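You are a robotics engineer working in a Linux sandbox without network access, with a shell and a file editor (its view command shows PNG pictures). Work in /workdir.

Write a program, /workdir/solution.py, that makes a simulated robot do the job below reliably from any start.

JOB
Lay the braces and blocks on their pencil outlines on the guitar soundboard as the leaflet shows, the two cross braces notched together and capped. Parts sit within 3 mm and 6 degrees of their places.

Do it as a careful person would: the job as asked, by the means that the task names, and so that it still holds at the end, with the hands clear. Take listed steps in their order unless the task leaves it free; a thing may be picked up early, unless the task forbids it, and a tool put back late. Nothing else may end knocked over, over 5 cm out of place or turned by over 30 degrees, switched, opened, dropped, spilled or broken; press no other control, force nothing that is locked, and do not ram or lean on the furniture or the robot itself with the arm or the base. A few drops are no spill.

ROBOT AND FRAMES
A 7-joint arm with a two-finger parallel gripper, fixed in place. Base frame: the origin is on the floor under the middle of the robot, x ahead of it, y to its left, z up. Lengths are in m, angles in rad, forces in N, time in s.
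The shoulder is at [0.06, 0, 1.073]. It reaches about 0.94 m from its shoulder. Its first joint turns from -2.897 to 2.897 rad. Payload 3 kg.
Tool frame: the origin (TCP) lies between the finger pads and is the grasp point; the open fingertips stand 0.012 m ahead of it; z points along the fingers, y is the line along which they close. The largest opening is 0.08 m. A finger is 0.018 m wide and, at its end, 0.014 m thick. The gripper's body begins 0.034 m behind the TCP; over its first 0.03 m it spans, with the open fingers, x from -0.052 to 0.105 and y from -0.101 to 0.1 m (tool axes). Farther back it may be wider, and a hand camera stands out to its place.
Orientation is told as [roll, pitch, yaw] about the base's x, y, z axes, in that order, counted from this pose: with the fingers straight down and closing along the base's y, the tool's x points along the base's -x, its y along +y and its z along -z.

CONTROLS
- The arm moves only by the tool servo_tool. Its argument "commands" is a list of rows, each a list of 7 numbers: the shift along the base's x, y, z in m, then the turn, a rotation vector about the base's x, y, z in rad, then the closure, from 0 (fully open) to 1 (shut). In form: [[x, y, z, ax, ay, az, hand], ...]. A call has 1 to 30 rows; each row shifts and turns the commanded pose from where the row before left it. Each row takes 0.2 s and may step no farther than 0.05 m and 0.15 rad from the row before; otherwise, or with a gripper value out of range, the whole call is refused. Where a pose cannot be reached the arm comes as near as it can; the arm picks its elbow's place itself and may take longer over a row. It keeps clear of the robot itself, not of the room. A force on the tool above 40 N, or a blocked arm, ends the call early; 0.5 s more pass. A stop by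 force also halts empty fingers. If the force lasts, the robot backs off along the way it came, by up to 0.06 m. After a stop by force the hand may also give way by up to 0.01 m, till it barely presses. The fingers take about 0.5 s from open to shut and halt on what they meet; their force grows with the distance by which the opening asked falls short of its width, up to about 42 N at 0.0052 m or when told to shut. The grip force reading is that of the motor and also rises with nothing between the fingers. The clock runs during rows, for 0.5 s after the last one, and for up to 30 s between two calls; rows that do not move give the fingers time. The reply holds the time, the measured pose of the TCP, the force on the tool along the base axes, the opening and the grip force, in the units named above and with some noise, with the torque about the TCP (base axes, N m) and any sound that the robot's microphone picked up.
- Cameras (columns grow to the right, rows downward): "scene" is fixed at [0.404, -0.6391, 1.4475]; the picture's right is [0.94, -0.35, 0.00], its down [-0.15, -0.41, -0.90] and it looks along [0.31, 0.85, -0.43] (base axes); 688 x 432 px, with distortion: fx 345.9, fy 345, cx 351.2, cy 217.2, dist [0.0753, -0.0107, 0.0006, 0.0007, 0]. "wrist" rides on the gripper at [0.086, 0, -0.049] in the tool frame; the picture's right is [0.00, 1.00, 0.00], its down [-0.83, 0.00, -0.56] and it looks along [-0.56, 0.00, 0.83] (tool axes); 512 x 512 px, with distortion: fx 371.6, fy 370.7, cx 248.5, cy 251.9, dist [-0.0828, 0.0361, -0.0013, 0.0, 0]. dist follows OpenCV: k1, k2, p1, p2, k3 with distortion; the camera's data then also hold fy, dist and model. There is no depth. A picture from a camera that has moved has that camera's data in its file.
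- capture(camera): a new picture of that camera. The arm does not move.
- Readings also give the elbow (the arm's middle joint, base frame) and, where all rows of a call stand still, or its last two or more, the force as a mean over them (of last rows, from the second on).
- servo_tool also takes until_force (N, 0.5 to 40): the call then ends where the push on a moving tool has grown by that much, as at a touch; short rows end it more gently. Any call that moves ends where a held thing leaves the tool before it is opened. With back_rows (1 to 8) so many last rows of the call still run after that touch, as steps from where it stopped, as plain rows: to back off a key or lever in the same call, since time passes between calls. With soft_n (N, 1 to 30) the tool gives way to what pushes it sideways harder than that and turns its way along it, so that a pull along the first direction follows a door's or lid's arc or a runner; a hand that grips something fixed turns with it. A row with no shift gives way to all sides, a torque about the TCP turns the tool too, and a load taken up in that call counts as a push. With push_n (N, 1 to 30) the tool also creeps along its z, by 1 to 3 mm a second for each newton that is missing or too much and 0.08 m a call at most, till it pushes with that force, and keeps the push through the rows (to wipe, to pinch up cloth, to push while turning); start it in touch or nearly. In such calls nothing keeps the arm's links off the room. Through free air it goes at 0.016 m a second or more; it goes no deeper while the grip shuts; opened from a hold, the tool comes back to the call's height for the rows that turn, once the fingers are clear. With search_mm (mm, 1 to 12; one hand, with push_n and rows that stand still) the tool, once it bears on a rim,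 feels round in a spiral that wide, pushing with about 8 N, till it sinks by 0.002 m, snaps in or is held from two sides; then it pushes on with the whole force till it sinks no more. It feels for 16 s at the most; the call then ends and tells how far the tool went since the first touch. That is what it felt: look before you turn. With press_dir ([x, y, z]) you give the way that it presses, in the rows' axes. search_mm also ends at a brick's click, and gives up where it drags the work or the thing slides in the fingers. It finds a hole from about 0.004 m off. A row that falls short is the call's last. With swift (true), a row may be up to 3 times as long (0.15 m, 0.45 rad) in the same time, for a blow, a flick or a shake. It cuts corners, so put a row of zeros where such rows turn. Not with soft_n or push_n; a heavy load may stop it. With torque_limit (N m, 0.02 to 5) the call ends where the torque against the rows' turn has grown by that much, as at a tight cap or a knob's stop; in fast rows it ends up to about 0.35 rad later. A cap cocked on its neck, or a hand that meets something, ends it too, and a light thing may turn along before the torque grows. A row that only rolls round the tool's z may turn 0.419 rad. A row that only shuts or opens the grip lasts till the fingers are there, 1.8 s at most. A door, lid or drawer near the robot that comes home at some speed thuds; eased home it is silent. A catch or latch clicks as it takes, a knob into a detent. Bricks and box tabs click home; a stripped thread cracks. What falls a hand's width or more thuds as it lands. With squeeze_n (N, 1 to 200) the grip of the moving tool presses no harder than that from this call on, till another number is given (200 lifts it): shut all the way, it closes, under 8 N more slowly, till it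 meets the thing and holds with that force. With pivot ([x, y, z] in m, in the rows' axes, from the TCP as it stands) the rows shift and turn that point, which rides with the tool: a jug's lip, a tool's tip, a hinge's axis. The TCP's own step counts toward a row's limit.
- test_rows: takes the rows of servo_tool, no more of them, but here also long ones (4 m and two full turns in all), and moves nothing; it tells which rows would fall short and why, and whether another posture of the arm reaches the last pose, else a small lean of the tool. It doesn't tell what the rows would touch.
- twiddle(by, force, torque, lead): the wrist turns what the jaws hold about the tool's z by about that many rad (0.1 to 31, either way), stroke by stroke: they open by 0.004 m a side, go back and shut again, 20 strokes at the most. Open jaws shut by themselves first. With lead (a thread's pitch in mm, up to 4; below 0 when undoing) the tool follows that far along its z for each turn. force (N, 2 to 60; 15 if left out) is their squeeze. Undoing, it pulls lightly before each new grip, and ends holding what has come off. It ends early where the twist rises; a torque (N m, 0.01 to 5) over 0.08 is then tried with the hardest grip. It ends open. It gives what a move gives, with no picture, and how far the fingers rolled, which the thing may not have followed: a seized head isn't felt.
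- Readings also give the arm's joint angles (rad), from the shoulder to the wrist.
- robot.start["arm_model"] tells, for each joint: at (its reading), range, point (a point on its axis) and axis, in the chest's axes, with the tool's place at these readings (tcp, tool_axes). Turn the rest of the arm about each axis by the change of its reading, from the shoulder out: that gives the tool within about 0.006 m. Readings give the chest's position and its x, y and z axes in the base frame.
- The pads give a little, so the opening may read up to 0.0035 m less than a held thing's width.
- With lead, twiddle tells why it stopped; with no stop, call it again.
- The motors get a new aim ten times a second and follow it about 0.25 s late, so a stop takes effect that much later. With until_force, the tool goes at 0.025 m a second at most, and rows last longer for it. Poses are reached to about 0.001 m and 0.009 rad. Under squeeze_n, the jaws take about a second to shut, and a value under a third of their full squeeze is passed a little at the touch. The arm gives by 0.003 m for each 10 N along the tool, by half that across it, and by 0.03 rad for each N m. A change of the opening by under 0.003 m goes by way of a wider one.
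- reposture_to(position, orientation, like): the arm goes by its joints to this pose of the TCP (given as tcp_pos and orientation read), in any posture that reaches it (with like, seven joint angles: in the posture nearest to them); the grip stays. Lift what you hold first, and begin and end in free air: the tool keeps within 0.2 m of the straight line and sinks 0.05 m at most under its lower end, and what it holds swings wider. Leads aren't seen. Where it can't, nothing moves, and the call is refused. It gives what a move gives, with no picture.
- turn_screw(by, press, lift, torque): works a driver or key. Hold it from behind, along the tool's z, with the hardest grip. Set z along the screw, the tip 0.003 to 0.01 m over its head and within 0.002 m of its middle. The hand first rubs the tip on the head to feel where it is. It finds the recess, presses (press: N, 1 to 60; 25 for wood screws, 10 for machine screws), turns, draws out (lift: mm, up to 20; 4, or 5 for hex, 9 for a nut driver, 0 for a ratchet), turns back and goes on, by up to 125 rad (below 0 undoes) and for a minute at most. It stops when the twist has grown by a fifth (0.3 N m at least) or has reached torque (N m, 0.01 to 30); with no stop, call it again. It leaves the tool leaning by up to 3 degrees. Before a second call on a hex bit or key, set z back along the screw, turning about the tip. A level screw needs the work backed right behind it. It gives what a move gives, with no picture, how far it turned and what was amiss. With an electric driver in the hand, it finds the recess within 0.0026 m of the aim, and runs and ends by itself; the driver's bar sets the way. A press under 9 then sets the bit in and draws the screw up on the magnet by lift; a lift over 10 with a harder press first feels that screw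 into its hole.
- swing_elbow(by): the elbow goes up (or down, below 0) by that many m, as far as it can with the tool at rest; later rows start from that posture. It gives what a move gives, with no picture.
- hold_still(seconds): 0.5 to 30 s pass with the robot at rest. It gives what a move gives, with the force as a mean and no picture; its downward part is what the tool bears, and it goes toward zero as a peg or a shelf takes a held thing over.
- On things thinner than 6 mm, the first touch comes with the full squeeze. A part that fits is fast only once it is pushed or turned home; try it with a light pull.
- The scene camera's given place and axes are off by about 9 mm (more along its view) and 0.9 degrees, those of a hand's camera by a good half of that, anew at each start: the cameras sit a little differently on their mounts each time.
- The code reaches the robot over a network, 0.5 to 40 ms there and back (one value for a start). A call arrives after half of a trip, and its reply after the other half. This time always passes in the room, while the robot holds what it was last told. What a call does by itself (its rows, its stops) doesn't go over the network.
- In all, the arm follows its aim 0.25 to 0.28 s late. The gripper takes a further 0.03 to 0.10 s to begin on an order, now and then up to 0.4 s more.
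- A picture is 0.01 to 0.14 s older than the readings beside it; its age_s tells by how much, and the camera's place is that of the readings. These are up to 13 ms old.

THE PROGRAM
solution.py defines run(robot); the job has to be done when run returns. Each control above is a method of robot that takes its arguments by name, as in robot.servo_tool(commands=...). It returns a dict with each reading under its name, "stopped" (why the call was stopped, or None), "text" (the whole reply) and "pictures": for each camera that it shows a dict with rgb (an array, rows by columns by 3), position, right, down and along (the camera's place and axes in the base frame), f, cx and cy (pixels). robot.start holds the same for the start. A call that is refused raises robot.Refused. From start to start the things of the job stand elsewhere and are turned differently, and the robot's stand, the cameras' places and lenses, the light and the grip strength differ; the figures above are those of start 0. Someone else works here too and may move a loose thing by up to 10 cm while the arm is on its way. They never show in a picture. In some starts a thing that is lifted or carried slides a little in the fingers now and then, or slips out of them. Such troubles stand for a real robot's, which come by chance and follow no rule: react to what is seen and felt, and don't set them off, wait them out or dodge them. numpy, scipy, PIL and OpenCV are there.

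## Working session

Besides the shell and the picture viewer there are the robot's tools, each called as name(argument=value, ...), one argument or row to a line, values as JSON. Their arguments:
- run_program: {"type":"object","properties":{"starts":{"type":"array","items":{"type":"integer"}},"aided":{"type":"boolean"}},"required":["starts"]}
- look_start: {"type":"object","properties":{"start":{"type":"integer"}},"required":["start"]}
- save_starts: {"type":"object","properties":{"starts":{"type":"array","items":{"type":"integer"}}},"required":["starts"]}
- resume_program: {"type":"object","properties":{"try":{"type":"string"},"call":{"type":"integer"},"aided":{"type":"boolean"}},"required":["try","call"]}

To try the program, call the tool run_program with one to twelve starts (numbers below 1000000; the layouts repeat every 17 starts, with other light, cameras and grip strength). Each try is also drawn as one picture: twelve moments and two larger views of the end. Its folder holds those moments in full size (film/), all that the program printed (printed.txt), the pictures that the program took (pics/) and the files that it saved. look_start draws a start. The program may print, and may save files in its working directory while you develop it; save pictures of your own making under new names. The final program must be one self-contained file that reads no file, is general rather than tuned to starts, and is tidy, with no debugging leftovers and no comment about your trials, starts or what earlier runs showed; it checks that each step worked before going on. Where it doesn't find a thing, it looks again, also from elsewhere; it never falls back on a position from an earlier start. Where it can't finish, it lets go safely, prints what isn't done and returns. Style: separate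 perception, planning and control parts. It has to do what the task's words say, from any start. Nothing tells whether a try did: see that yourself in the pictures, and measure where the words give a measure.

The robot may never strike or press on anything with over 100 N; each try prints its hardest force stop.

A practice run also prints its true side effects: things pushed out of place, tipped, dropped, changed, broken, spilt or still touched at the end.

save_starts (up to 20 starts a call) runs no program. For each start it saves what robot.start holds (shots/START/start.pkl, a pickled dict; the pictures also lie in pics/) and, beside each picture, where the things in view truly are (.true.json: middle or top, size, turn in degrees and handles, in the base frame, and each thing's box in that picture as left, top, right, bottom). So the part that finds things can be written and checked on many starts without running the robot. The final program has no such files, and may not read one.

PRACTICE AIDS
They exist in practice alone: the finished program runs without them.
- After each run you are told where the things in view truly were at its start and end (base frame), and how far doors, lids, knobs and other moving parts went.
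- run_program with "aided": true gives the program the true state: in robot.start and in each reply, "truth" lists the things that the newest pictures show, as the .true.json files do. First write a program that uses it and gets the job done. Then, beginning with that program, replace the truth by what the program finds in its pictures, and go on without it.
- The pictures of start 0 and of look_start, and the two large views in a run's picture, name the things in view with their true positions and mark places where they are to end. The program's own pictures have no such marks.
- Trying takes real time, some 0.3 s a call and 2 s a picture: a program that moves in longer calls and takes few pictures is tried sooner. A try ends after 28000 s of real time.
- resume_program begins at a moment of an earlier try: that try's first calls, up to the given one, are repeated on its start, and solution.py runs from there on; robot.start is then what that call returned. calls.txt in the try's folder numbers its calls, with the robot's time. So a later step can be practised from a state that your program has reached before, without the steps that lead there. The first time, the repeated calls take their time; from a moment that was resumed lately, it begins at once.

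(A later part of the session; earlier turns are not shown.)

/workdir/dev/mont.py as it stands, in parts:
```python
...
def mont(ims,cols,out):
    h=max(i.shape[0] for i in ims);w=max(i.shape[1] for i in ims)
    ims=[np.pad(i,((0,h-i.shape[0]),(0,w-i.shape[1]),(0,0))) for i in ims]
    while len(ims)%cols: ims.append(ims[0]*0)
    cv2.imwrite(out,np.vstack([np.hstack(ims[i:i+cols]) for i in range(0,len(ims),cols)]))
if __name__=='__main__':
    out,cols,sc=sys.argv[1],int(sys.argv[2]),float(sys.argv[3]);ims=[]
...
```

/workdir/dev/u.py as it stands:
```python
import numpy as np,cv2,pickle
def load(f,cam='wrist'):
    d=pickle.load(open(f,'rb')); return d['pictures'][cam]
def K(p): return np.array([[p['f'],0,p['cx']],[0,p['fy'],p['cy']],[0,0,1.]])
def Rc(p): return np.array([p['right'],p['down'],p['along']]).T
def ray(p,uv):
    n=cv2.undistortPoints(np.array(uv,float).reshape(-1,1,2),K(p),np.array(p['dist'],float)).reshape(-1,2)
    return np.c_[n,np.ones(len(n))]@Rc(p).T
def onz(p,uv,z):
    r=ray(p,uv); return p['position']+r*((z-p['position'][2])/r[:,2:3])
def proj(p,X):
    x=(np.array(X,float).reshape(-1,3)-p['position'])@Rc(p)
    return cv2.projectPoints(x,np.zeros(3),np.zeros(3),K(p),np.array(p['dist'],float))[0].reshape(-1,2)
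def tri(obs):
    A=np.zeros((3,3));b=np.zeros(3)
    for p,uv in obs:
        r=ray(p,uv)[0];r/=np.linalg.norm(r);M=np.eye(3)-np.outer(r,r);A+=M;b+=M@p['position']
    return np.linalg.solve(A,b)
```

run_program(
  starts=[4],
)

```text
start 4: the program ran to its end; ended at 80 s after 73 calls; force stops 0; side effects: none; picture: runs/005_start4/film.png
truly, at the start (base frame, m): rosewood bridge plate middle [0.632, 0.362, 0.762], turned -88.0 degrees; wide flat brace middle [0.616, 0.407, 0.762], turned 2.0 degrees; soundhole strip middle [0.484, 0.402, 0.763], turned 2.0 degrees; soundhole strip middle [0.414, 0.399, 0.763], turned 2.0 degrees; short soundhole block middle [0.388, 0.538, 0.744], turned -178.0 degrees; lower cross brace middle [0.509, 0.475, 0.76], turned -5.0 degrees; upper cross brace middle [0.518, 0.574, 0.747], turned -177.0 degrees; rosewood lap cap middle [0.498, 0.356, 0.762], turned 2.0 degrees; thick upper bar middle [0.592, -0.337, 0.76], turned 0.0 degrees; long tone bar middle [0.592, -0.295, 0.758], turned 0.0 degrees; long tone bar middle [0.592, -0.253, 0.758], turned 0.0 degrees; neck block middle [0.396, -0.303, 0.78], turned 61.0 degrees; tail block middle [0.74, -0.229, 0.768], turned -90.0 degrees; finger brace middle [0.657, -0.199, 0.757], turned 0.0 degrees; finger brace middle [0.577, -0.199, 0.757], turned 0.0 degrees; finger brace middle [0.497, -0.199, 0.757], turned 0.0 degrees
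truly, at the end (base frame, m): rosewood bridge plate middle [0.632, 0.362, 0.762], turned -88.0 degrees; wide flat brace middle [0.616, 0.407, 0.762], turned 2.0 degrees; soundhole strip middle [0.484, 0.402, 0.763], turned 2.0 degrees; soundhole strip middle [0.414, 0.399, 0.763], turned 2.0 degrees; short soundhole block middle [0.388, 0.538, 0.744], turned -178.0 degrees; lower cross brace middle [0.509, 0.475, 0.76], turned -5.0 degrees; upper cross brace middle [0.518, 0.574, 0.747], turned -177.0 degrees; rosewood lap cap middle [0.498, 0.356, 0.762], turned 2.0 degrees; thick upper bar middle [0.592, -0.337, 0.76], turned 0.0 degrees; long tone bar middle [0.592, -0.295, 0.758], turned 0.0 degrees; long tone bar middle [0.592, -0.253, 0.758], turned 0.0 degrees; neck block middle [0.396, -0.303, 0.78], turned 61.0 degrees; tail block middle [0.74, -0.229, 0.768], turned -90.0 degrees; finger brace middle [0.657, -0.199, 0.757], turned 0.0 degrees; finger brace middle [0.577, -0.199, 0.757], turned 0.0 degrees; finger brace middle [0.497, -0.199, 0.757], turned 0.0 degrees
   0.85] err [-1.2 -0.3 -0.7] [-2. -1.  2.] None [-0.6, -0.4, -0.1] 0.0 56.3
move [0.42 0.15 0.85] err [ 0.1  0.4 -0.5] [-2. -1. -1.] None [0.8, -0.7, 0.6] 0.0 57.8
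move [0.42 0.15 0.78] err [-0.7 -0.2 -0.5] [0. 0. 0.] None [0.5, 1.1, -0.9] 0.0 59.1
move [0.42  0.15  0.762] err [-0.2  0.1 11.4] [0. 0. 0.] stopped in row 11: the force on the tool changed by as much as was asked; the commanded pose now lies on the row's line, as far along as the tool got [0.8, -0.2, 1.0] 0.0 61.9
[0.4198, 0.1501, 0.7734]
[0.4198, 0.15, 0.7734] [-0.1, 0.4, 0.0]
move [0.42 0.15 0.85] err [-0.2 -1.   0.8] [ 2. -2.  0.] None [-0.5, 0.4, 0.9] 0.0 63.8
move [0.36 0.1  0.85] err [-2.  -1.   0.1] [ 4. -2.  0.] None [-0.2, 0.0, 0.0] 0.0 64.7
move [0.36 0.1  0.76] err [-0.8 -0.6  1.5] [0. 0. 0.] None [0.9, 0.2, -0.3] 0.0 66.2
move [0.36  0.1   0.742] err [-0.4 -1.  10.8] [0. 2. 0.] stopped in row 10: the force on the tool changed by as much as was asked; the commanded pose now lies on the row's line, as far along as the tool got [-0.1, -0.3, 0.2] 0.0 68.7
[0.3596, 0.099, 0.7528]
[0.3598, 0.0991, 0.7525] [0.8, 0.1, -0.4]
move [0.36 0.1  0.85] err [-1.6  0.4 -2.4] [ 0. -2.  0.] None [-0.6, -0.3, -0.1] 0.0 70.8
move [ 0.47 -0.26  0.85] err [ 0.9  1.5 -1.8] [ 2.  1. -0.] None [0.8, -0.2, -0.5] 0.0 73.5
move [ 0.47  -0.26   0.772] err [0.6 3.  0. ] [0. 0. 0.] None [-0.4, -0.2, 0.1] 0.0 74.8
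move [ 0.47  -0.26   0.754] err [-0.7  1.  10.2] [0. 0. 0.] stopped in row 11: the force on the tool changed by as much as was asked; the commanded pose now lies on the row's line, as far along as the tool got [-0.4, 0.3, 0.3] 0.0 77.4
[0.4693, -0.259, 0.7642]
[0.4694, -0.259, 0.7642] [0.2, 0.1, -0.2]
move [ 0.47 -0.26  0.85] err [-2.  -0.1 -0.1] [0. 0. 0.] None [-0.2, 0.8, -0.3] 0.0 79.5
t: 78.5
tcp_pos: [0.4694, -0.259, 0.7642]
orientation: [0.0, 0.0, 0.0]
wrist_force: [0.2, 0.1, -0.2]
mean force: [0.24, 0.29, 0.15]
moment: [0.0, 0.02, 0.01]
width: 0.0
grip_force: 20.9
joint angles: [-0.141, 0.501, -0.34, 2.384, 0.529, 0.325, -0.948]
elbow: [0.2739, -0.0612, 1.3136]
chest position: [0.0, 0.0001, 1.0731]
chest axes: [[1.0, 0.0, 0.0], [0.0, 1.0, 0.0], [0.0, 0.0, 1.0]]
{'stopped': None, 'text': 'would fall short: row 2 (row 2: the arm is stretched; short by 0.247 m and 0.0 rad; no clear posture reaches the last pose from here)', 'would fall short': 'row 2 (row 2: the arm is stretched; short by 0.247 m and 0.0 rad; no clear posture reaches the last pose from here)', 'pictures': {}}
wall 81.86518287658691
```

```bash
cd /workdir; cat runs/005_start4/printed.txt | cut -c1-600
```

```text
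move [0.5  0.05 1.05] err [ 0.3 -1.4 -0.4] [0. 4. 0.] None [-0.6, 0.0, 0.6] 0.0801 1.2
move [0.5842 0.08   1.031 ] err [ 0.4 -0.5  0.7] [-0.  2.  2.] None [0.5, 0.9, 0.6] 0.0801 2.9
move [0.5839 0.18   0.891 ] err [-1.9  1.1  0.8] [-0.  2.  2.] None [0.9, 1.1, -0.5] 0.0801 4.6
move [ 0.5839 -0.02    0.891 ] err [-1.3 -1.9 -1. ] [-0.  2.  2.] None [0.0, 0.1, 0.5] 0.0801 7.1
move [0.4572 0.08   0.959 ] err [ 0.2  0.  -1.8] [ 2.  2. -0.] None [-1.1, -1.2, 0.4] 0.0801 9.6
move [0.5135 0.08   0.8764] err [-0.2  0.4 -3. ] [ 2.  2. -0.] None [0.7, 0.4, -0.8] 0.0801 10.9
move [0.5399 0.1627 0.959 ] err [0.2 1.8 0.7] [-2. -4.  1.] None [0.0, -0.3, 0.7] 0.0801 14.0
move [0.54   0.0475 0.8748] err [-1.4 -0.6  0.4] [ 3. -2.  0.] None [0.1, -0.3, 0.6] 0.0801 15.5
move [0.4846 0.0497 0.9661] err [-0.8  0.5 -0.6] [ 2. -2. -1.] None [0.5, 0.5, -1.0] 0.0801 17.5
move [0.4846 0.1103 0.9661] err [-0.1 -0.1 -0.8] [-3. -4.  2.] None [0.0, 0.5, 0.6] 0.0801 20.6
move [ 0.5399 -0.0027  0.959 ] err [ 0.5 -0.6 -0.2] [ 7. -0. -1.] None [0.7, -0.6, -0.8] 0.0801 22.7
move [0.54   0.1125 0.8748] err [1.4 1.3 0.5] [-3. -3. -6.] None [0.1, 0.1, -0.5] 0.0801 24.4
move [0.5815 0.0783 0.9715] err [0.6 0.2 0.2] [-4. -1.  1.] None [-1.0, -0.3, -0.6] 0.0801 27.5
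move [0.5075 0.0814 0.8748] err [0.2 0.4 0.4] [-0. -1.  2.] None [0.1, 0.6, 0.8] 0.0801 29.6
move [0.54   0.1241 0.971 ] err [0.1 0.3 0.3] [-2. -2. -1.] None [0.0, -0.4, -0.5] 0.0801 32.5
wall 40.59045338630676
move [0.5  0.05 0.9 ] err [ 1.9 -0.7 -0.4] [ 2. -2. -3.] None [0.3, 0.2, 0.3] 0.0801 35.4
move [0.5  0.05 0.9 ] err [ 1.6 -0.7 -0.4] [ 0. -2.  0.] None [-1.5, 0.2, 0.0] 0.0801 36.5
move [0.5  0.05 0.9 ] err [ 1.6 -0.7 -0.4] [ 0. -2.  0.] None [-0.7, -0.4, 0.1] 0.0801 37.6
move [0.5  0.05 0.9 ] err [ 1.6 -0.7 -0.4] [ 0. -2.  0.] None [0.4, -0.4, -0.4] 0.0801 38.7
move [0.5003 0.05   0.9   ] err [ 1.3 -0.7 -0.4] [ 0. -2.  0.] None [0.6, -0.1, -0.4] 0.0801 39.4
move [0.5006 0.05   0.9   ] err [ 1.  -0.7 -0.4] [ 0. -2.  0.] None [-0.5, -0.5, 0.7] 0.0801 40.1
move [0.5009 0.05   0.9   ] err [ 1.2  0.  -0.4] [ 0. -2.  0.] None [-0.1, 0.7, 0.2] 0.0801 40.8
move [0.5012 0.05   0.9   ] err [ 0.9  0.  -0.4] [ 0. -2.  0.] None [0.2, 0.1, 0.6] 0.0801 41.5
move [0.5015 0.05   0.9   ] err [ 1.3 -0.9 -0.3] [ 0. -2.  0.] None [0.8, -0.2, 0.3] 0.0801 42.2
move [0.5018 0.05   0.9   ] err [ 1.7  0.  -0.5] [ 0. -2.  0.] None [0.1, 0.6, -0.3] 0.0801 43.0
move [0.5018 0.0495 0.9   ] err [ 1.7  0.5 -0.5] [ 0. -2.  0.] None [0.4, -0.1, 0.9] 0.0801 43.6
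move [0.5018 0.049  0.9   ] err [ 1.8 -0.1 -0.4] [ 0. -2.  0.] None [0.5, 0.0, -0.5] 0.0801 44.4
move [0.5018 0.0485 0.9   ] err [ 1.8  0.4 -0.4] [ 0. -2.  0.] None [0.3, 0.0, 0.0] 0.0801 45.1
move [0.5018 0.048  0.9   ] err [ 1.2 -0.1 -0.4] [ 0. -2.  0.] None [0.2, -0.2, -0.4] 0.0801 45.8
move [0.5018 0.048  0.9   ] err [ 1.2 -0.1 -0.4] [ 0. -2. -4.] None [0.4, -0.2, 0.2] 0.0801 46.5
move [0.5018 0.048  0.9   ] err [ 1.2 -0.1 -0.4] [ 0. -2.  1.] None [0.0, -0.9, -0.6] 0.0801 47.2
move [0.5018 0.048  0.9   ] err [ 1.2 -0.1 -0.4] [ 0. -2. -3.] None [0.8, 0.6, 0.1] 0.0801 47.9
move [0.5018 0.048  0.9   ] err [ 1.2 -0.1 -0.3] [ 0. -2.  2.] None [0.0, -1.1, -0.3] 0.0801 48.6
move [0.5  0.05 0.9 ] err [ 1.7  0.2 -0.3] [ 0. -1.  2.] None [-0.5, 0.1, 0.1] 0.0072 49.3
move [0.5  0.05 0.9 ] err [ 1.8  0.2 -0.3] [ 0. -1.  2.] None [1.0, 0.4, 1.2] 0.0 50.0
move [0.54 0.   0.85] err [ 2.2 -2.  -0.2] [0. 0. 2.] None [0.9, 0.6, -0.5] 0.0 51.3
move [0.54 0.   0.78] err [ 2.5 -0.6 -1. ] [ 0. -1.  2.] None [-0.6, 0.1, 0.5] 0.0 52.6
move [0.54  0.    0.762] err [ 2.2 -0.5 14. ] [ 0. -1.  2.] stopped in row 6: the force on the tool changed by as much as was asked; the commanded pose now lies on the row's line, as far along as the tool got [0.9, 0.1, 0.4] 0.0 54.4
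[0.5422, -0.0005, 0.776]
[0.5422, -0.0004, 0.776] [0.4, -0.6, 0.6]
move [0.54 0.   0.85] err [-1.2 -0.3 -0.7] [-2. -1.  2.] None [-0.6, -0.4, -0.1] 0.0 56.3
move [0.42 0.15 0.85] err [ 0.1  0.4 -0.5] [-2. -1. -1.] None [0.8, -0.7, 0.6] 0.0 57.8
move [0.42 0.15 0.78] err [-0.7 -0.2 -0.5] [0. 0. 0.] None [0.5, 1.1, -0.9] 0.0 59.1
move [0.42  0.15  0.762] err [-0.2  0.1 11.4] [0. 0. 0.] stopped in row 11: the force on the tool changed by as much as was asked; the commanded pose now lies on the row's line, as far along as the tool got [0.8, -0.2, 1.0] 0.0 61.9
[0.4198, 0.1501, 0.7734]
[0.4198, 0.15, 0.7734] [-0.1, 0.4, 0.0]
move [0.42 0.15 0.85] err [-0.2 -1.   0.8] [ 2. -2.  0.] None [-0.5, 0.4, 0.9] 0.0 63.8
move [0.36 0.1  0.85] err [-2.  -1.   0.1] [ 4. -2.  0.] None [-0.2, 0.0, 0.0] 0.0 64.7
move [0.36 0.1  0.76] err [-0.8 -0.6  1.5] [0. 0. 0.] None [0.9, 0.2, -0.3] 0.0 66.2
move [0.36  0.1   0.742] err [-0.4 -1.  10.8] [0. 2. 0.] stopped in row 10: the force on the tool changed by as much as was asked; the commanded pose now lies on the row's line, as far along as the tool got [-0.1, -0.3, 0.2] 0.0 68.7
[0.3596, 0.099, 0.7528]
[0.3598, 0.0991, 0.7525] [0.8, 0.1, -0.4]
move [0.36 0.1  0.85] err [-1.6  0.4 -2.4] [ 0. -2.  0.] None [-0.6, -0.3, -0.1] 0.0 70.8
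move [ 0.47 -0.26  0.85] err [ 0.9  1.5 -1.8] [ 2.  1. -0.] None [0.8, -0.2, -0.5] 0.0 73.5
move [ 0.47  -0.26   0.772] err [0.6 3.  0. ] [0. 0. 0.] None [-0.4, -0.2, 0.1] 0.0 74.8
move [ 0.47  -0.26   0.754] err [-0.7  1.  10.2] [0. 0. 0.] stopped in row 11: the force on the tool changed by as much as was asked; the commanded pose now lies on the row's line, as far along as the tool got [-0.4, 0.3, 0.3] 0.0 77.4
[0.4693, -0.259, 0.7642]
[0.4694, -0.259, 0.7642] [0.2, 0.1, -0.2]
move [ 0.47 -0.26  0.85] err [-2.  -0.1 -0.1] [0. 0. 0.] None [-0.2, 0.8, -0.3] 0.0 79.5
t: 78.5
tcp_pos: [0.4694, -0.259, 0.7642]
orientation: [0.0, 0.0, 0.0]
wrist_force: [0.2, 0.1, -0.2]
mean force: [0.24, 0.29, 0.15]
moment: [0.0, 0.02, 0.01]
width: 0.0
grip_force: 20.9
joint angles: [-0.141, 0.501, -0.34, 2.384, 0.529, 0.325, -0.948]
elbow: [0.2739, -0.0612, 1.3136]
chest position: [0.0, 0.0001, 1.0731]
chest axes: [[1.0, 0.0, 0.0], [0.0, 1.0, 0.0], [0.0, 0.0, 1.0]]
{'stopped': None, 'text': 'would fall short: row 2 (row 2: the arm is stretched; short by 0.247 m and 0.0 rad; no clear posture reaches the last pose from here)', 'would fall short': 'row 2 (row 2: the arm is stretched; short by 0.247 m and 0.0 rad; no clear posture reaches the last pose from here)', 'pictures': {}}
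wall 81.86518287658691
```

```bash
cd /workdir; cat > dev/drawfit.py <<'E'
import sys,glob;sys.path.insert(0,'dev')
from u import *
from scipy.spatial.transform import Rotation as Rot
from scipy.optimize import least_squares
from scipy.ndimage import map_coordinates,gaussian_filter
a1=load('runs/003_start4/a1.pkl')
f=lambda x,y:(511-(x+.5)/2.5+.5,511-(y+.5)/2.5+.5)
Q={'neck':[(174,610),(243,611),(240,741),(171,741)],'flat':[(261,464),(301,464),(293,889),(253,888)],'thick':[(326,431),(352,431),(343,924),(317,923)],
'stripF':[(360,534),(478,535),(476,561),(360,559)],'stripN':[(356,798),(472,800),(472,827),(356,824)],'short':[(571,653),(590,654),(590,714),(571,714)],
'upper':[(436,455),(449,443),(950,1021),(937,1033)],'lower':[(952,346),(966,358),(441,917),(428,904)],
'f1':[(720,396),(731,385),(824,473),(815,484)],'f2':[(645,475),(655,464),(750,553),(740,563)],'f3':[(735,812),(745,823),(647,906),(637,894)],'f4':[(805,891),(816,903),(718,985),(708,974)],
't1':[(996,407),(1011,409),(890,918),(875,914)],'t2':[(1089,483),(1105,487),(961,987),(945,984)],'tail':[(1126,623),(1167,623),(1164,767),(1123,766)],
'plate':[(832,511),(825,866),(744,774),(748,598)]}
names=list(Q)
P0=np.array([onz(a1,[f(*q) for q in Q[n]],0.764)[:,:2] for n in names])
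pics=[load(x) for x in sorted(glob.glob('runs/005_start4/c*.pkl'))]
G=[gaussian_filter(np.log(p['rgb'].astype(float).sum(2)+10),0.6) for p in pics]
def cam(p,x):
    q=dict(p);R=Rc(p);q['position']=p['position']+R@x[:3];R=R@Rot.from_rotvec(x[3:6]).as_matrix();q['right'],q['down'],q['along']=R.T
    q['f']=p['f']*(1+x[7]);q['fy']=p['fy']*(1+x[7]);q['cx']=p['cx']+x[8]*1e3;q['cy']=p['cy']+x[9]*1e3;q['dist']=p['dist']+np.array([x[10],0,0,0,0]);return q
def meas(x,P,rad,use):
    out=[]
    A=P.reshape(-1,2);B=np.roll(P,-1,1).reshape(-1,2)
    idx=[];ts=[]
    for i,(a,b) in enumerate(zip(A,B)):
        L=np.linalg.norm(b-a);n=max(1,int(L/0.008));t=(np.arange(n)+.5)/n;idx+=[i]*n;ts+=list(t)
    idx=np.array(idx);ts=np.array(ts)[:,None]
    X=np.c_[A[idx]*(1-ts)+B[idx]*ts,np.full(len(idx),x[6])];D=np.c_[(B-A)[idx],np.zeros(len(idx))]
    for k in use:
        c=cam(pics[k],x);u=proj(c,X);d=proj(c,X+D*1e-3)-u;d/=np.linalg.norm(d,axis=1)[:,None];n=d[:,::-1]*[1,-1]
        s=np.arange(-rad-2,rad+2.01,0.25);v=0
        for o in(-1.5,0,1.5):
            w=u[:,None]+n[:,None]*s[None,:,None]+d[:,None]*o;v=v+map_coordinates(G[k],[w[...,1],w[...,0]],order=3,mode='nearest')/3
        r=np.minimum(v[:,:-16],v[:,16:])*0+(v[:,:-16]+v[:,16:])/2-v[:,8:-8];j=r.argmax(1);ok=(j>0)&(j<r.shape[1]-1)&(r.max(1)>0.08)&(u>8).all(1)&(u<503).all(1)&~((u[:,1]>355)&(abs(u[:,0]-245)>120))
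        j=np.clip(j,1,r.shape[1]-2);a=np.arange(len(j));o=s[8:-8][j]+0.25*(r[a,j-1]-r[a,j+1])/(2*(r[a,j-1]+r[a,j+1]-2*r[a,j])-1e-12)
        out.append((k,idx[ok],ts[ok],(u+n*o[:,None])[ok],n[ok]))
    return out
def res(x,P,M):
    A=P.reshape(-1,2);B=np.roll(P,-1,1).reshape(-1,2);r=[]
    for k,idx,ts,m,n in M:
        X=np.c_[A[idx]*(1-ts)+B[idx]*ts,np.full(len(idx),x[6])];r.append(((proj(cam(pics[k],x),X)-m)*n).sum(1))
    return r
# coarse: soundhole centres
obs=[]
for k,p in enumerate(pics):
    c=proj(p,[[*onz(a1,[f(467,681)],0.764)[0]]])[0];g=p['rgb'][...,1].astype(float);m=(g<(g[int(c[1]),int(c[0])]*1.6)).astype(np.uint8)
    n,l=cv2.connectedComponents(cv2.morphologyEx(m,cv2.MORPH_OPEN,np.ones((5,5))));yy,xx=np.nonzero(l==l[int(c[1]),int(c[0])])
    cn=max(cv2.findContours((l==l[int(c[1]),int(c[0])]).astype(np.uint8),0,1)[0],key=len)[:,0].astype(float)
    if cn.min()>1 and cn.max()<510: obs.append((k,cn[::5]))
def r0(y):
    x=np.r_[y[:7],0,0,0,0];return np.concatenate([np.linalg.norm(onz(cam(pics[k],x),c,x[6])[:,:2]-y[7:9],axis=1)-y[9] for k,c in obs]+[y[3:6]*0.01])*1e3
s=least_squares(r0,[0,0,0,0,0,0,.764,.54,.15,.039],loss='soft_l1');print(len(obs),s.x,np.std(s.fun))
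x=np.r_[s.x[:7],0,0,0,0]
P=np.array([onz(cam(a1,x),[f(*q) for q in Q[n]],x[6])[:,:2] for n in names])
for rad,nx in((3,7),(2,7),(1.5,7),(1.5,11)):
    M=meas(x,P,rad,range(len(pics)))
    s=least_squares(lambda y:np.concatenate(res(np.r_[y[:nx],x[nx:]],y[nx:].reshape(P.shape),M)),np.r_[x[:nx],P.ravel()],loss='soft_l1',f_scale=0.3,x_scale=1e-3,max_nfev=8)
    x=np.r_[s.x[:nx],x[nx:]];P=s.x[nx:].reshape(P.shape);print(np.round(x*1e3,2),len(s.fun),np.median(abs(s.fun)))
    print([round(float(np.median(abs(r))),2) for r in res(x,P,M)])
    if nx==7: pickle.dump((x,names,P),open('dev/cal4.pkl','wb'))
x,names,P=pickle.load(open('dev/cal4.pkl','rb'))
C=dict(zip(names,P));ax=C['neck'].mean(0)-C['tail'].mean(0);ax/=np.linalg.norm(ax);Rb=np.array([[ax[1],-ax[0]],ax])
def line(q):
    c=q.mean(0);e=np.roll(q,-1,0)-q;l=np.linalg.norm(e,axis=1);i=int(l[1]>l[0]);d=e[i]-e[i+2];return c,d/np.linalg.norm(d),(l[i]+l[i+2])/2,(l[1-i]+l[3-i])/2
c1,d1,_,_=line(C['lower']);c2,d2,_,_=line(C['upper']);t=np.linalg.solve(np.c_[d1,-d2],c2-c1);O=c1+d1*t[0];print('O',O,np.degrees(np.arctan2(Rb[0,1],Rb[0,0])),t)
for n in names:
    q=(C[n]-O)@Rb.T;c,d,l,w=line(q);print(n,np.round(c*1e3,2),round(np.degrees(np.arctan2(d[1],d[0])),2),round(l*1e3,2),round(w*1e3,2))
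print(np.round((C['plate']-O)@Rb.T*1e3,2))
E
time python3 dev/drawfit.py
```

```text
Traceback (most recent call last):
  File "/workdir/dev/drawfit.py", line 46, in <module>
    c=proj(p,[[*onz(a1,[f(467,681)],0.764)[0]]])[0];g=p['rgb'][...,1].astype(float);m=(g<(g[int(c[1]),int(c[0])]*1.6)).astype(np.uint8)
                                                                                          ~^^^^^^^^^^^^^^^^^^^^^
IndexError: index 540 is out of bounds for axis 1 with size 512

real	0m3.700s
user	0m1.397s
sys	0m0.594s
```

```bash
cd /workdir; sed -i 's/\[0\];g=p\[.rgb.\]\[...,1\].astype(float);m=/[0];c=np.clip(c,0,511);g=p["rgb"][...,1].astype(float);m=/' dev/drawfit.py; time python3 dev/drawfit.py
```

```text
12 [ 6.76392569e-04 -8.36124508e-04 -6.35624956e-04  5.15525998e-04
  8.71869062e-03 -1.78729623e-02  7.63035330e-01  5.35778319e-01
  1.56950111e-01  3.84228789e-02] 0.2975512508476473
[ 5.9000e-01 -7.3000e-01 -1.4400e+00  1.2300e+00  8.8400e+00 -1.7920e+01
  7.6325e+02  0.0000e+00  0.0000e+00  0.0000e+00  0.0000e+00] 5807 0.3075446180633235
[0.46, 0.26, 0.42, 0.34, 0.21, 0.24, 0.63, 0.2, 0.19, 0.34, 0.38, 0.2, 0.29, 0.32]
[ 6.9000e-01 -5.4000e-01 -1.2600e+00  1.2600e+00  8.8600e+00 -1.7940e+01
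  7.6339e+02  0.0000e+00  0.0000e+00  0.0000e+00  0.0000e+00] 5816 0.2044848721759458
[0.24, 0.21, 0.24, 0.21, 0.25, 0.29, 0.4, 0.15, 0.26, 0.22, 0.09, 0.2, 0.16, 0.11]
[ 6.9000e-01 -4.2000e-01 -1.5200e+00  2.0100e+00  8.6100e+00 -1.8200e+01
  7.6326e+02  0.0000e+00  0.0000e+00  0.0000e+00  0.0000e+00] 5817 0.1339451998863821
[0.33, 0.06, 0.08, 0.22, 0.25, 0.19, 0.38, 0.07, 0.19, 0.16, 0.08, 0.09, 0.11, 0.12]
[ 6.000e-01 -5.300e-01 -1.590e+00  3.600e+00  7.700e+00 -1.810e+01
  7.633e+02  7.000e-02 -4.900e-01 -8.000e-01  6.200e-01] 5816 0.13051966457588537
[0.28, 0.08, 0.07, 0.21, 0.22, 0.19, 0.36, 0.07, 0.2, 0.17, 0.07, 0.09, 0.12, 0.11]
O [0.53589294 0.08700825] 0.07967734275446085 [ 0.02731821 -0.02809132]
neck [-3.0000e-02  1.7463e+02] -178.98 51.89 26.87
flat [3.0000e-02 1.4606e+02] 179.99 168.03 16.15
thick [3.0000e-02 1.2299e+02] -179.97 194.07 10.73
stripF [51.95 90.01] -89.95 46.05 10.03
stripN [-51.96  89.77] -90.03 45.52 10.04
short [ 0.   25.64] 179.79 23.87 6.94
upper [-20.88 -18.79] -138.01 300.0 11.3
lower [ 20.3  -18.28] 137.99 301.15 9.14
f1 [ 97.97 -46.51] -132.09 49.97 6.1
f2 [ 66.84 -18.35] -131.97 50.09 6.05
f3 [-66.86 -18.34] 132.01 50.11 6.12
f4 [-98.07 -46.48] 132.12 49.91 6.18
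t1 [  10.99 -114.88] 167.7 203.84 8.07
t2 [ -17.04 -147.96] 165.03 203.81 8.02
tail [-3.0000e-02 -1.9503e+02] -179.97 55.93 16.03
plate [-1.000e-02 -5.401e+01] 179.99 102.72 47.53
[[ 68.93 -70.05]
 [-68.88 -70.03]
 [-33.86 -37.97]
 [ 33.76 -38.  ]]
real	0m16.800s
user	0m19.006s
sys	0m0.430s
```

```bash
cd /workdir; python3 - <<'E'
s=open('dev/drawfit.py').read()
i=s.index('for rad,nx in')
s=s[:i]+'''
def line(q):
    c=q.mean(0);e=np.roll(q,-1,0)-q;l=np.linalg.norm(e,axis=1);i=int(l[1]>l[0]);d=e[i]-e[i+2];return [*c,np.arctan2(d[1],d[0]),(l[i]+l[i+2])/2,(l[1-i]+l[3-i])/2]
y0=np.r_[np.ravel([line(q) for q in P[:-1]]),P[-1].ravel()]
def mk(y):
    o=[]
    for cx,cy,a,l,w in y[:-8].reshape(-1,5):
        d=np.array([np.cos(a),np.sin(a)]);n=np.array([-d[1],d[0]]);o.append([[cx,cy]+d*l/2*i+n*w/2*j for i,j in((1,1),(-1,1),(-1,-1),(1,-1))])
    return np.array(o+[y[-8:].reshape(4,2)])
def gn(F,y,it=3):
    for _ in range(it):
        r=F(y);J=np.array([(F(y+e*1e-6)-r)/1e-6 for e in np.eye(len(y))]).T;w=1/(1+(r/max(0.1,2*np.median(abs(r))))**2)
        y=y-np.linalg.solve(J.T@(J*w[:,None])+1e-3*np.eye(len(y)),J.T@(w*r))
    return y,F(y)
for rad,nx in((2.5,7),(2,7),(1.5,7),(1.5,7),(1.5,11)):
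    M=meas(x,mk(y0),rad,range(len(pics)))
    y,r=gn(lambda y:np.concatenate(res(np.r_[y[:nx],x[nx:]],mk(y[nx:]),M)),np.r_[x[:nx],y0])
    x=np.r_[y[:nx],x[nx:]];y0=y[nx:];print(np.round(x*1e3,2).tolist(),len(r),np.median(abs(r)))
    print([round(float(np.median(abs(r))),2) for r in res(x,mk(y0),M)])
    if nx==7: pickle.dump((x,names,y0),open('dev/cal4.pkl','wb'))
x,names,y0=pickle.load(open('dev/cal4.pkl','rb'))
C=dict(zip(names,y0[:-8].reshape(-1,5)));ax=C['neck'][:2]-C['tail'][:2];ax/=np.linalg.norm(ax);Rb=np.array([[ax[1],-ax[0]],ax])
dd=lambda a:np.array([np.cos(a),np.sin(a)])
t=np.linalg.solve(np.c_[dd(C['lower'][2]),-dd(C['upper'][2])],C['upper'][:2]-C['lower'][:2]);O=C['lower'][:2]+dd(C['lower'][2])*t[0];yaw=np.arctan2(Rb[0,1],Rb[0,0]);print('O',O,yaw,t)
for n in names[:-1]:
    c=C[n];print(n,np.round(Rb@(c[:2]-O)*1e3,2),round(np.degrees(c[2]-yaw),2),np.round(c[3:]*1e3,2))
print(np.round((y0[-8:].reshape(4,2)-O)@Rb.T*1e3,2))
for p,fn in zip(pics,sorted(glob.glob('runs/005_start4/c*.pkl'))):
    m=pickle.load(open(fn,'rb'))['move'];Rt=Rot.from_euler('xyz',m['orientation']).as_matrix()@np.diag([-1,1,-1]);print(np.round(Rt.T@(p['position']-m['tcp_pos'])*1e3,1),np.round(Rot.from_matrix(Rt.T@Rc(p)).as_rotvec(),4),p['age_s'])
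'''
open('dev/drawfit.py','w').write(s)
E
time python3 dev/drawfit.py
```

```text
12 [ 6.76392569e-04 -8.36124508e-04 -6.35624956e-04  5.15525998e-04
  8.71869062e-03 -1.78729623e-02  7.63035330e-01  5.35778319e-01
  1.56950111e-01  3.84228789e-02] 0.2975512508476473
[0.74, -0.4, -1.48, 2.11, 8.44, -18.1, 763.24, 0.0, 0.0, 0.0, 0.0] 5823 0.1283649343943997
[0.35, 0.05, 0.07, 0.19, 0.23, 0.18, 0.31, 0.07, 0.17, 0.15, 0.06, 0.08, 0.1, 0.11]
[0.77, -0.36, -1.47, 2.25, 8.3, -18.05, 763.24, 0.0, 0.0, 0.0, 0.0] 5812 0.12205424718711527
[0.38, 0.05, 0.07, 0.18, 0.24, 0.17, 0.31, 0.06, 0.16, 0.17, 0.06, 0.08, 0.08, 0.11]
[0.78, -0.35, -1.47, 2.27, 8.27, -18.04, 763.24, 0.0, 0.0, 0.0, 0.0] 5827 0.12196692765261123
[0.38, 0.05, 0.07, 0.18, 0.24, 0.17, 0.31, 0.06, 0.15, 0.17, 0.06, 0.08, 0.08, 0.11]
[0.78, -0.35, -1.47, 2.28, 8.27, -18.04, 763.24, 0.0, 0.0, 0.0, 0.0] 5827 0.12200247171255103
[0.39, 0.05, 0.07, 0.18, 0.24, 0.17, 0.31, 0.06, 0.15, 0.17, 0.06, 0.08, 0.08, 0.11]
[0.69, -0.44, -1.63, 3.71, 7.45, -17.96, 763.27, 0.19, -0.44, -0.71, 1.16] 5827 0.1220522053310511
[0.33, 0.07, 0.06, 0.17, 0.23, 0.16, 0.35, 0.06, 0.17, 0.17, 0.05, 0.09, 0.09, 0.1]
O [0.53589993 0.08700426] 0.0011118140995769708 [ 0.02788987 -0.02798713]
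neck [-3.0000e-02  1.7406e+02] 179.96 [51.88 28.04]
flat [  0.   146.05] 179.99 [167.98  15.99]
thick [2.0000e-02 1.2306e+02] -180.02 [194.     9.99]
stripF [51.92 90.02] -89.97 [46.02 10.02]
stripN [-51.95  90.06] -90.02 [46.05 10.05]
short [1.000e-02 2.562e+01] -180.09 [23.86  7.  ]
upper [-20.8  -18.73] -138.0 [300.12   6.92]
lower [ 20.73 -18.66] 138.0 [299.9    6.93]
f1 [ 98.01 -46.45] -132.1 [49.84  6.1 ]
f2 [ 66.82 -18.34] -131.97 [50.12  6.04]
f3 [-66.85 -18.36] 132.0 [50.1   6.03]
f4 [-98.05 -46.5 ] 132.11 [49.9  6.1]
t1 [  10.97 -114.86] 167.71 [203.82   5.93]
t2 [ -17.03 -147.93] 165.04 [203.78   6.  ]
tail [-3.0000e-02 -1.9501e+02] -179.96 [55.92 16.02]
[[ 68.94 -70.02]
 [-68.86 -70.01]
 [-33.86 -37.97]
 [ 33.76 -37.99]]
[ 84.8  -0.9 -49. ] [-0.4654 -0.467   1.5185] 0.036
[ 85.   -0.8 -49.1] [-0.4656 -0.4681  1.5186] 0.024
[ 84.6  -0.6 -48.9] [-0.4666 -0.4682  1.519 ] 0.025
[ 85.4  -0.7 -48.1] [-0.4682 -0.4674  1.5175] 0.026
[ 84.9  -0.9 -48.6] [-0.4671 -0.4666  1.518 ] 0.026
[ 85.    1.3 -48.4] [-0.467  -0.4674  1.5183] 0.03
[ 85.1   1.1 -48.8] [-0.467  -0.4681  1.5184] 0.033
[ 84.3   0.2 -48.9] [-0.4668 -0.4675  1.5186] 0.03
[ 85.6  -1.3 -48.4] [-0.4677 -0.4671  1.5166] 0.035
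[ 86.7  -1.  -48. ] [-0.4676 -0.4666  1.5184] 0.044
[ 86.7  -1.3 -48.1] [-0.4684 -0.4674  1.5161] 0.029
[ 86.9   0.9 -48.2] [-0.4679 -0.468   1.5189] 0.044
[ 86.5   0.9 -47.6] [-0.4684 -0.4683  1.5182] 0.05
[ 86.5  -1.  -47.9] [-0.468  -0.4675  1.5174] 0.022
real	0m18.790s
user	0m20.362s
sys	0m0.236s
```

```bash
cd /workdir; cat > dev/drawfit2.py <<'E'
s=open('dev/drawfit.py').read();exec(s[:s.index('# coarse')]);exec(s[s.index('def mk(y)'):s.index('for rad,nx in')])
x,names,y0=pickle.load(open('dev/cal4.pkl','rb'));P=mk(y0)
M=meas(x,P,1.5,range(len(pics)))
mv=[pickle.load(open(fn,'rb'))['move'] for fn in sorted(glob.glob('runs/005_start4/c*.pkl'))]
A=np.vstack([np.c_[Rc(p),np.eye(3)] for p in pics]);b=np.concatenate([p['position']-m['tcp_pos'] for p,m in zip(pics,mv)])
sol=np.linalg.lstsq(A,b,rcond=None)[0];print(sol*1e3);print(np.round((b-A@sol).reshape(-1,3)*1e3,2))
# per-view free pose
for k in range(len(pics)):
    y,r=gn(lambda y:res(np.r_[y,x[6:]],P,[M[k]])[0],x[:6].copy())
    c0=cam(pics[k],x);c1=cam(pics[k],np.r_[y,x[6:]]);uv=[[250,200]]
    print(k,np.round((onz(c1,uv,x[6])-onz(c0,uv,x[6]))[0,:2]*1e3,2),np.round((y-x[:6])*1e3,2),round(np.median(abs(r)),3))
for p,m in zip(pics,mv): p['position']=np.array(m['tcp_pos'])+Rc(p)@sol[:3]
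def F(y):
    c,s_=np.cos(y[9]),np.sin(y[9]);O=np.array([.536,.087]);return np.concatenate(res(np.r_[y[:7],0,0,0,0],(P-O)@np.array([[c,s_],[-s_,c]])+O+y[7:9],M))
y,r=gn(F,np.r_[x[:7],0,0,0],8);print(np.round(y*1e3,2).tolist(),np.median(abs(r)))
E
python3 dev/drawfit2.py
```

```text
[  0.17141858 -43.67901855 -88.61556151   0.99561234  -0.86959133
  -0.39039701]
[[-0.11 -0.18 -0.12]
 [-0.14 -0.14  0.12]
 [ 0.12  0.07 -0.25]
 [-0.43  0.18 -0.18]
 [ 0.   -0.05  0.21]
 [ 0.27 -0.05 -0.  ]
 [-0.03  0.06  0.07]
 [ 0.25 -0.09  0.09]
 [ 0.1   0.17  0.33]
 [-0.01  0.12 -0.39]
 [ 0.14 -0.07  0.2 ]
 [-0.05  0.05  0.12]
 [-0.12  0.   -0.28]
 [ 0.01 -0.07  0.07]]
0 [0.29 0.38] [ 0.38  0.86  0.02  1.56 -0.01  0.21] 0.048
1 [0.01 0.04] [ 0.13  0.13  0.05  0.58 -0.43  0.05] 0.039
2 [0.08 0.01] [-0.04  0.28 -0.06  0.85  0.24  0.11] 0.035
3 [ 0.28 -0.18] [-0.32  0.27 -0.03  0.03  0.5   0.  ] 0.051
4 [-0.18 -0.19] [-0.33 -0.15 -0.14 -0.04  0.73  0.4 ] 0.04
5 [-0.31  0.02] [-0.49  0.17 -0.1   0.64  0.59  0.51] 0.06
6 [ 0.22 -0.03] [ 0.23  0.18  0.44  1.06 -0.1   0.55] 0.037
7 [-0.   -0.07] [-0.25  0.18 -0.04  0.43  0.72  0.04] 0.04
8 [-0.13 -0.11] [-0.08  0.    0.01  0.58  0.36 -0.05] 0.043
9 [0.14 0.12] [ 0.02  0.   -0.18 -0.47 -0.53 -0.52] 0.052
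10 [-0.03 -0.01] [ 0.15  0.08  0.05  0.5  -0.61  0.08] 0.042
11 [ 0.04 -0.02] [ 0.15  0.2   0.09  0.91 -0.35 -0.63] 0.045
12 [-0.02  0.01] [ 0.23  0.36 -0.22  1.57 -1.3   0.22] 0.033
13 [-0.21  0.09] [ 0.33  0.41  0.09  1.1  -0.39  0.  ] 0.051
[0.62, -0.36, -1.52, 2.18, 8.74, -16.62, 763.64, -1.0, 0.89, -1.42] 0.13067484788479833
```

```bash
cd /workdir; cat > dev/prof.py <<'E'
import sys;sys.path.insert(0,'dev')
from u import *
from scipy.spatial.transform import Rotation as Rot
x,_,_=pickle.load(open('dev/cal4.pkl','rb'))
def cam(n):
    p=dict(load(f'runs/004_start4/{n}.pkl'));R=Rc(p);p['position']=p['position']+R@x[:3]-np.array([.001,-.00087,-.0004-.0003]);R=R@Rot.from_rotvec(x[3:6]).as_matrix();p['right'],p['down'],p['along']=R.T;return p
def rect(p,O,U,V,ur,vr,k):
    u=np.arange(ur[0],ur[1],1/k);v=np.arange(vr[1],vr[0],-1/k);uu,vv=np.meshgrid(u,v)
    w=proj(p,np.array(O)+1e-3*(uu[...,None]*U+vv[...,None]*V)).reshape(*uu.shape,2).astype(np.float32)
    im=cv2.remap(p['rgb'][...,::-1],w[...,0],w[...,1],cv2.INTER_CUBIC);im=np.clip(im*1.5,0,255).astype(np.uint8)
    for t in range(int(np.ceil(ur[0]/10))*10,int(ur[1]),10):
        X=int((t-ur[0])*k);cv2.line(im,(X,im.shape[0]-8),(X,im.shape[0]),(255,255,255),1);cv2.putText(im,str(t),(X-10,10),0,.33,(255,255,255))
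        for z in range(0,int(vr[1]),5): cv2.circle(im,(X,int((vr[1]-z)*k)),1,(255,255,0),-1)
    return im
def side(n,c,yaw,z0,w,ur,k=5):
    p=cam(n);a=np.radians(yaw);U=np.array([np.cos(a),np.sin(a),0]);N=np.array([-U[1],U[0],0]);O=np.array([*c,z0]);O=O+N*w/2*np.sign((p['position']-O)@N)
    return rect(p,O,U,np.array([0,0,1.]),ur,(-4,24),k)
if __name__=='__main__':
    from mont import mont
    mont([side('m7',(.518,.574),-177,.74,.007,(-155,155)),side('m3',(.518,.574),-177,.74,.007,(-155,155)),side('m4',(.509,.475),-5,.752,.007,(-155,155)),side('m5',(.509,.475),-5,.752,.007,(-155,155)),
      side('n3',(.592,-.253),0,.752,.006,(-155,155)),side('n3',(.592,-.337),0,.752,.010,(-155,155)),
      np.hstack([side('n4',(.577,-.199),0,.752,.006,(-30,30),10),side('m7',(.509,.475),-5,.752,.007,(-43,-13),10),side('m6',(.518,.574),-177,.74,.007,(-43,-13),10),side('m8',(.388,.538),2,.74,.007,(-17,17),10)])],1,'v/p.png')
    p=load('runs/005_start4/f0.pkl');q=load('runs/005_start4/s0.pkl','scene');r=load('runs/005_start4/c00.pkl')
    mont([cv2.resize(np.clip(r['rgb'][340:512,0:172,::-1]*2.5,0,255).astype(np.uint8),None,fx=3,fy=3,interpolation=2),p['rgb'][...,::-1],cv2.resize(q['rgb'][60:240,340:520,::-1],None,fx=2.85,fy=2.85,interpolation=2)],3,'v/q.png')
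E
python3 dev/prof.py
```

```text
(no output)
```

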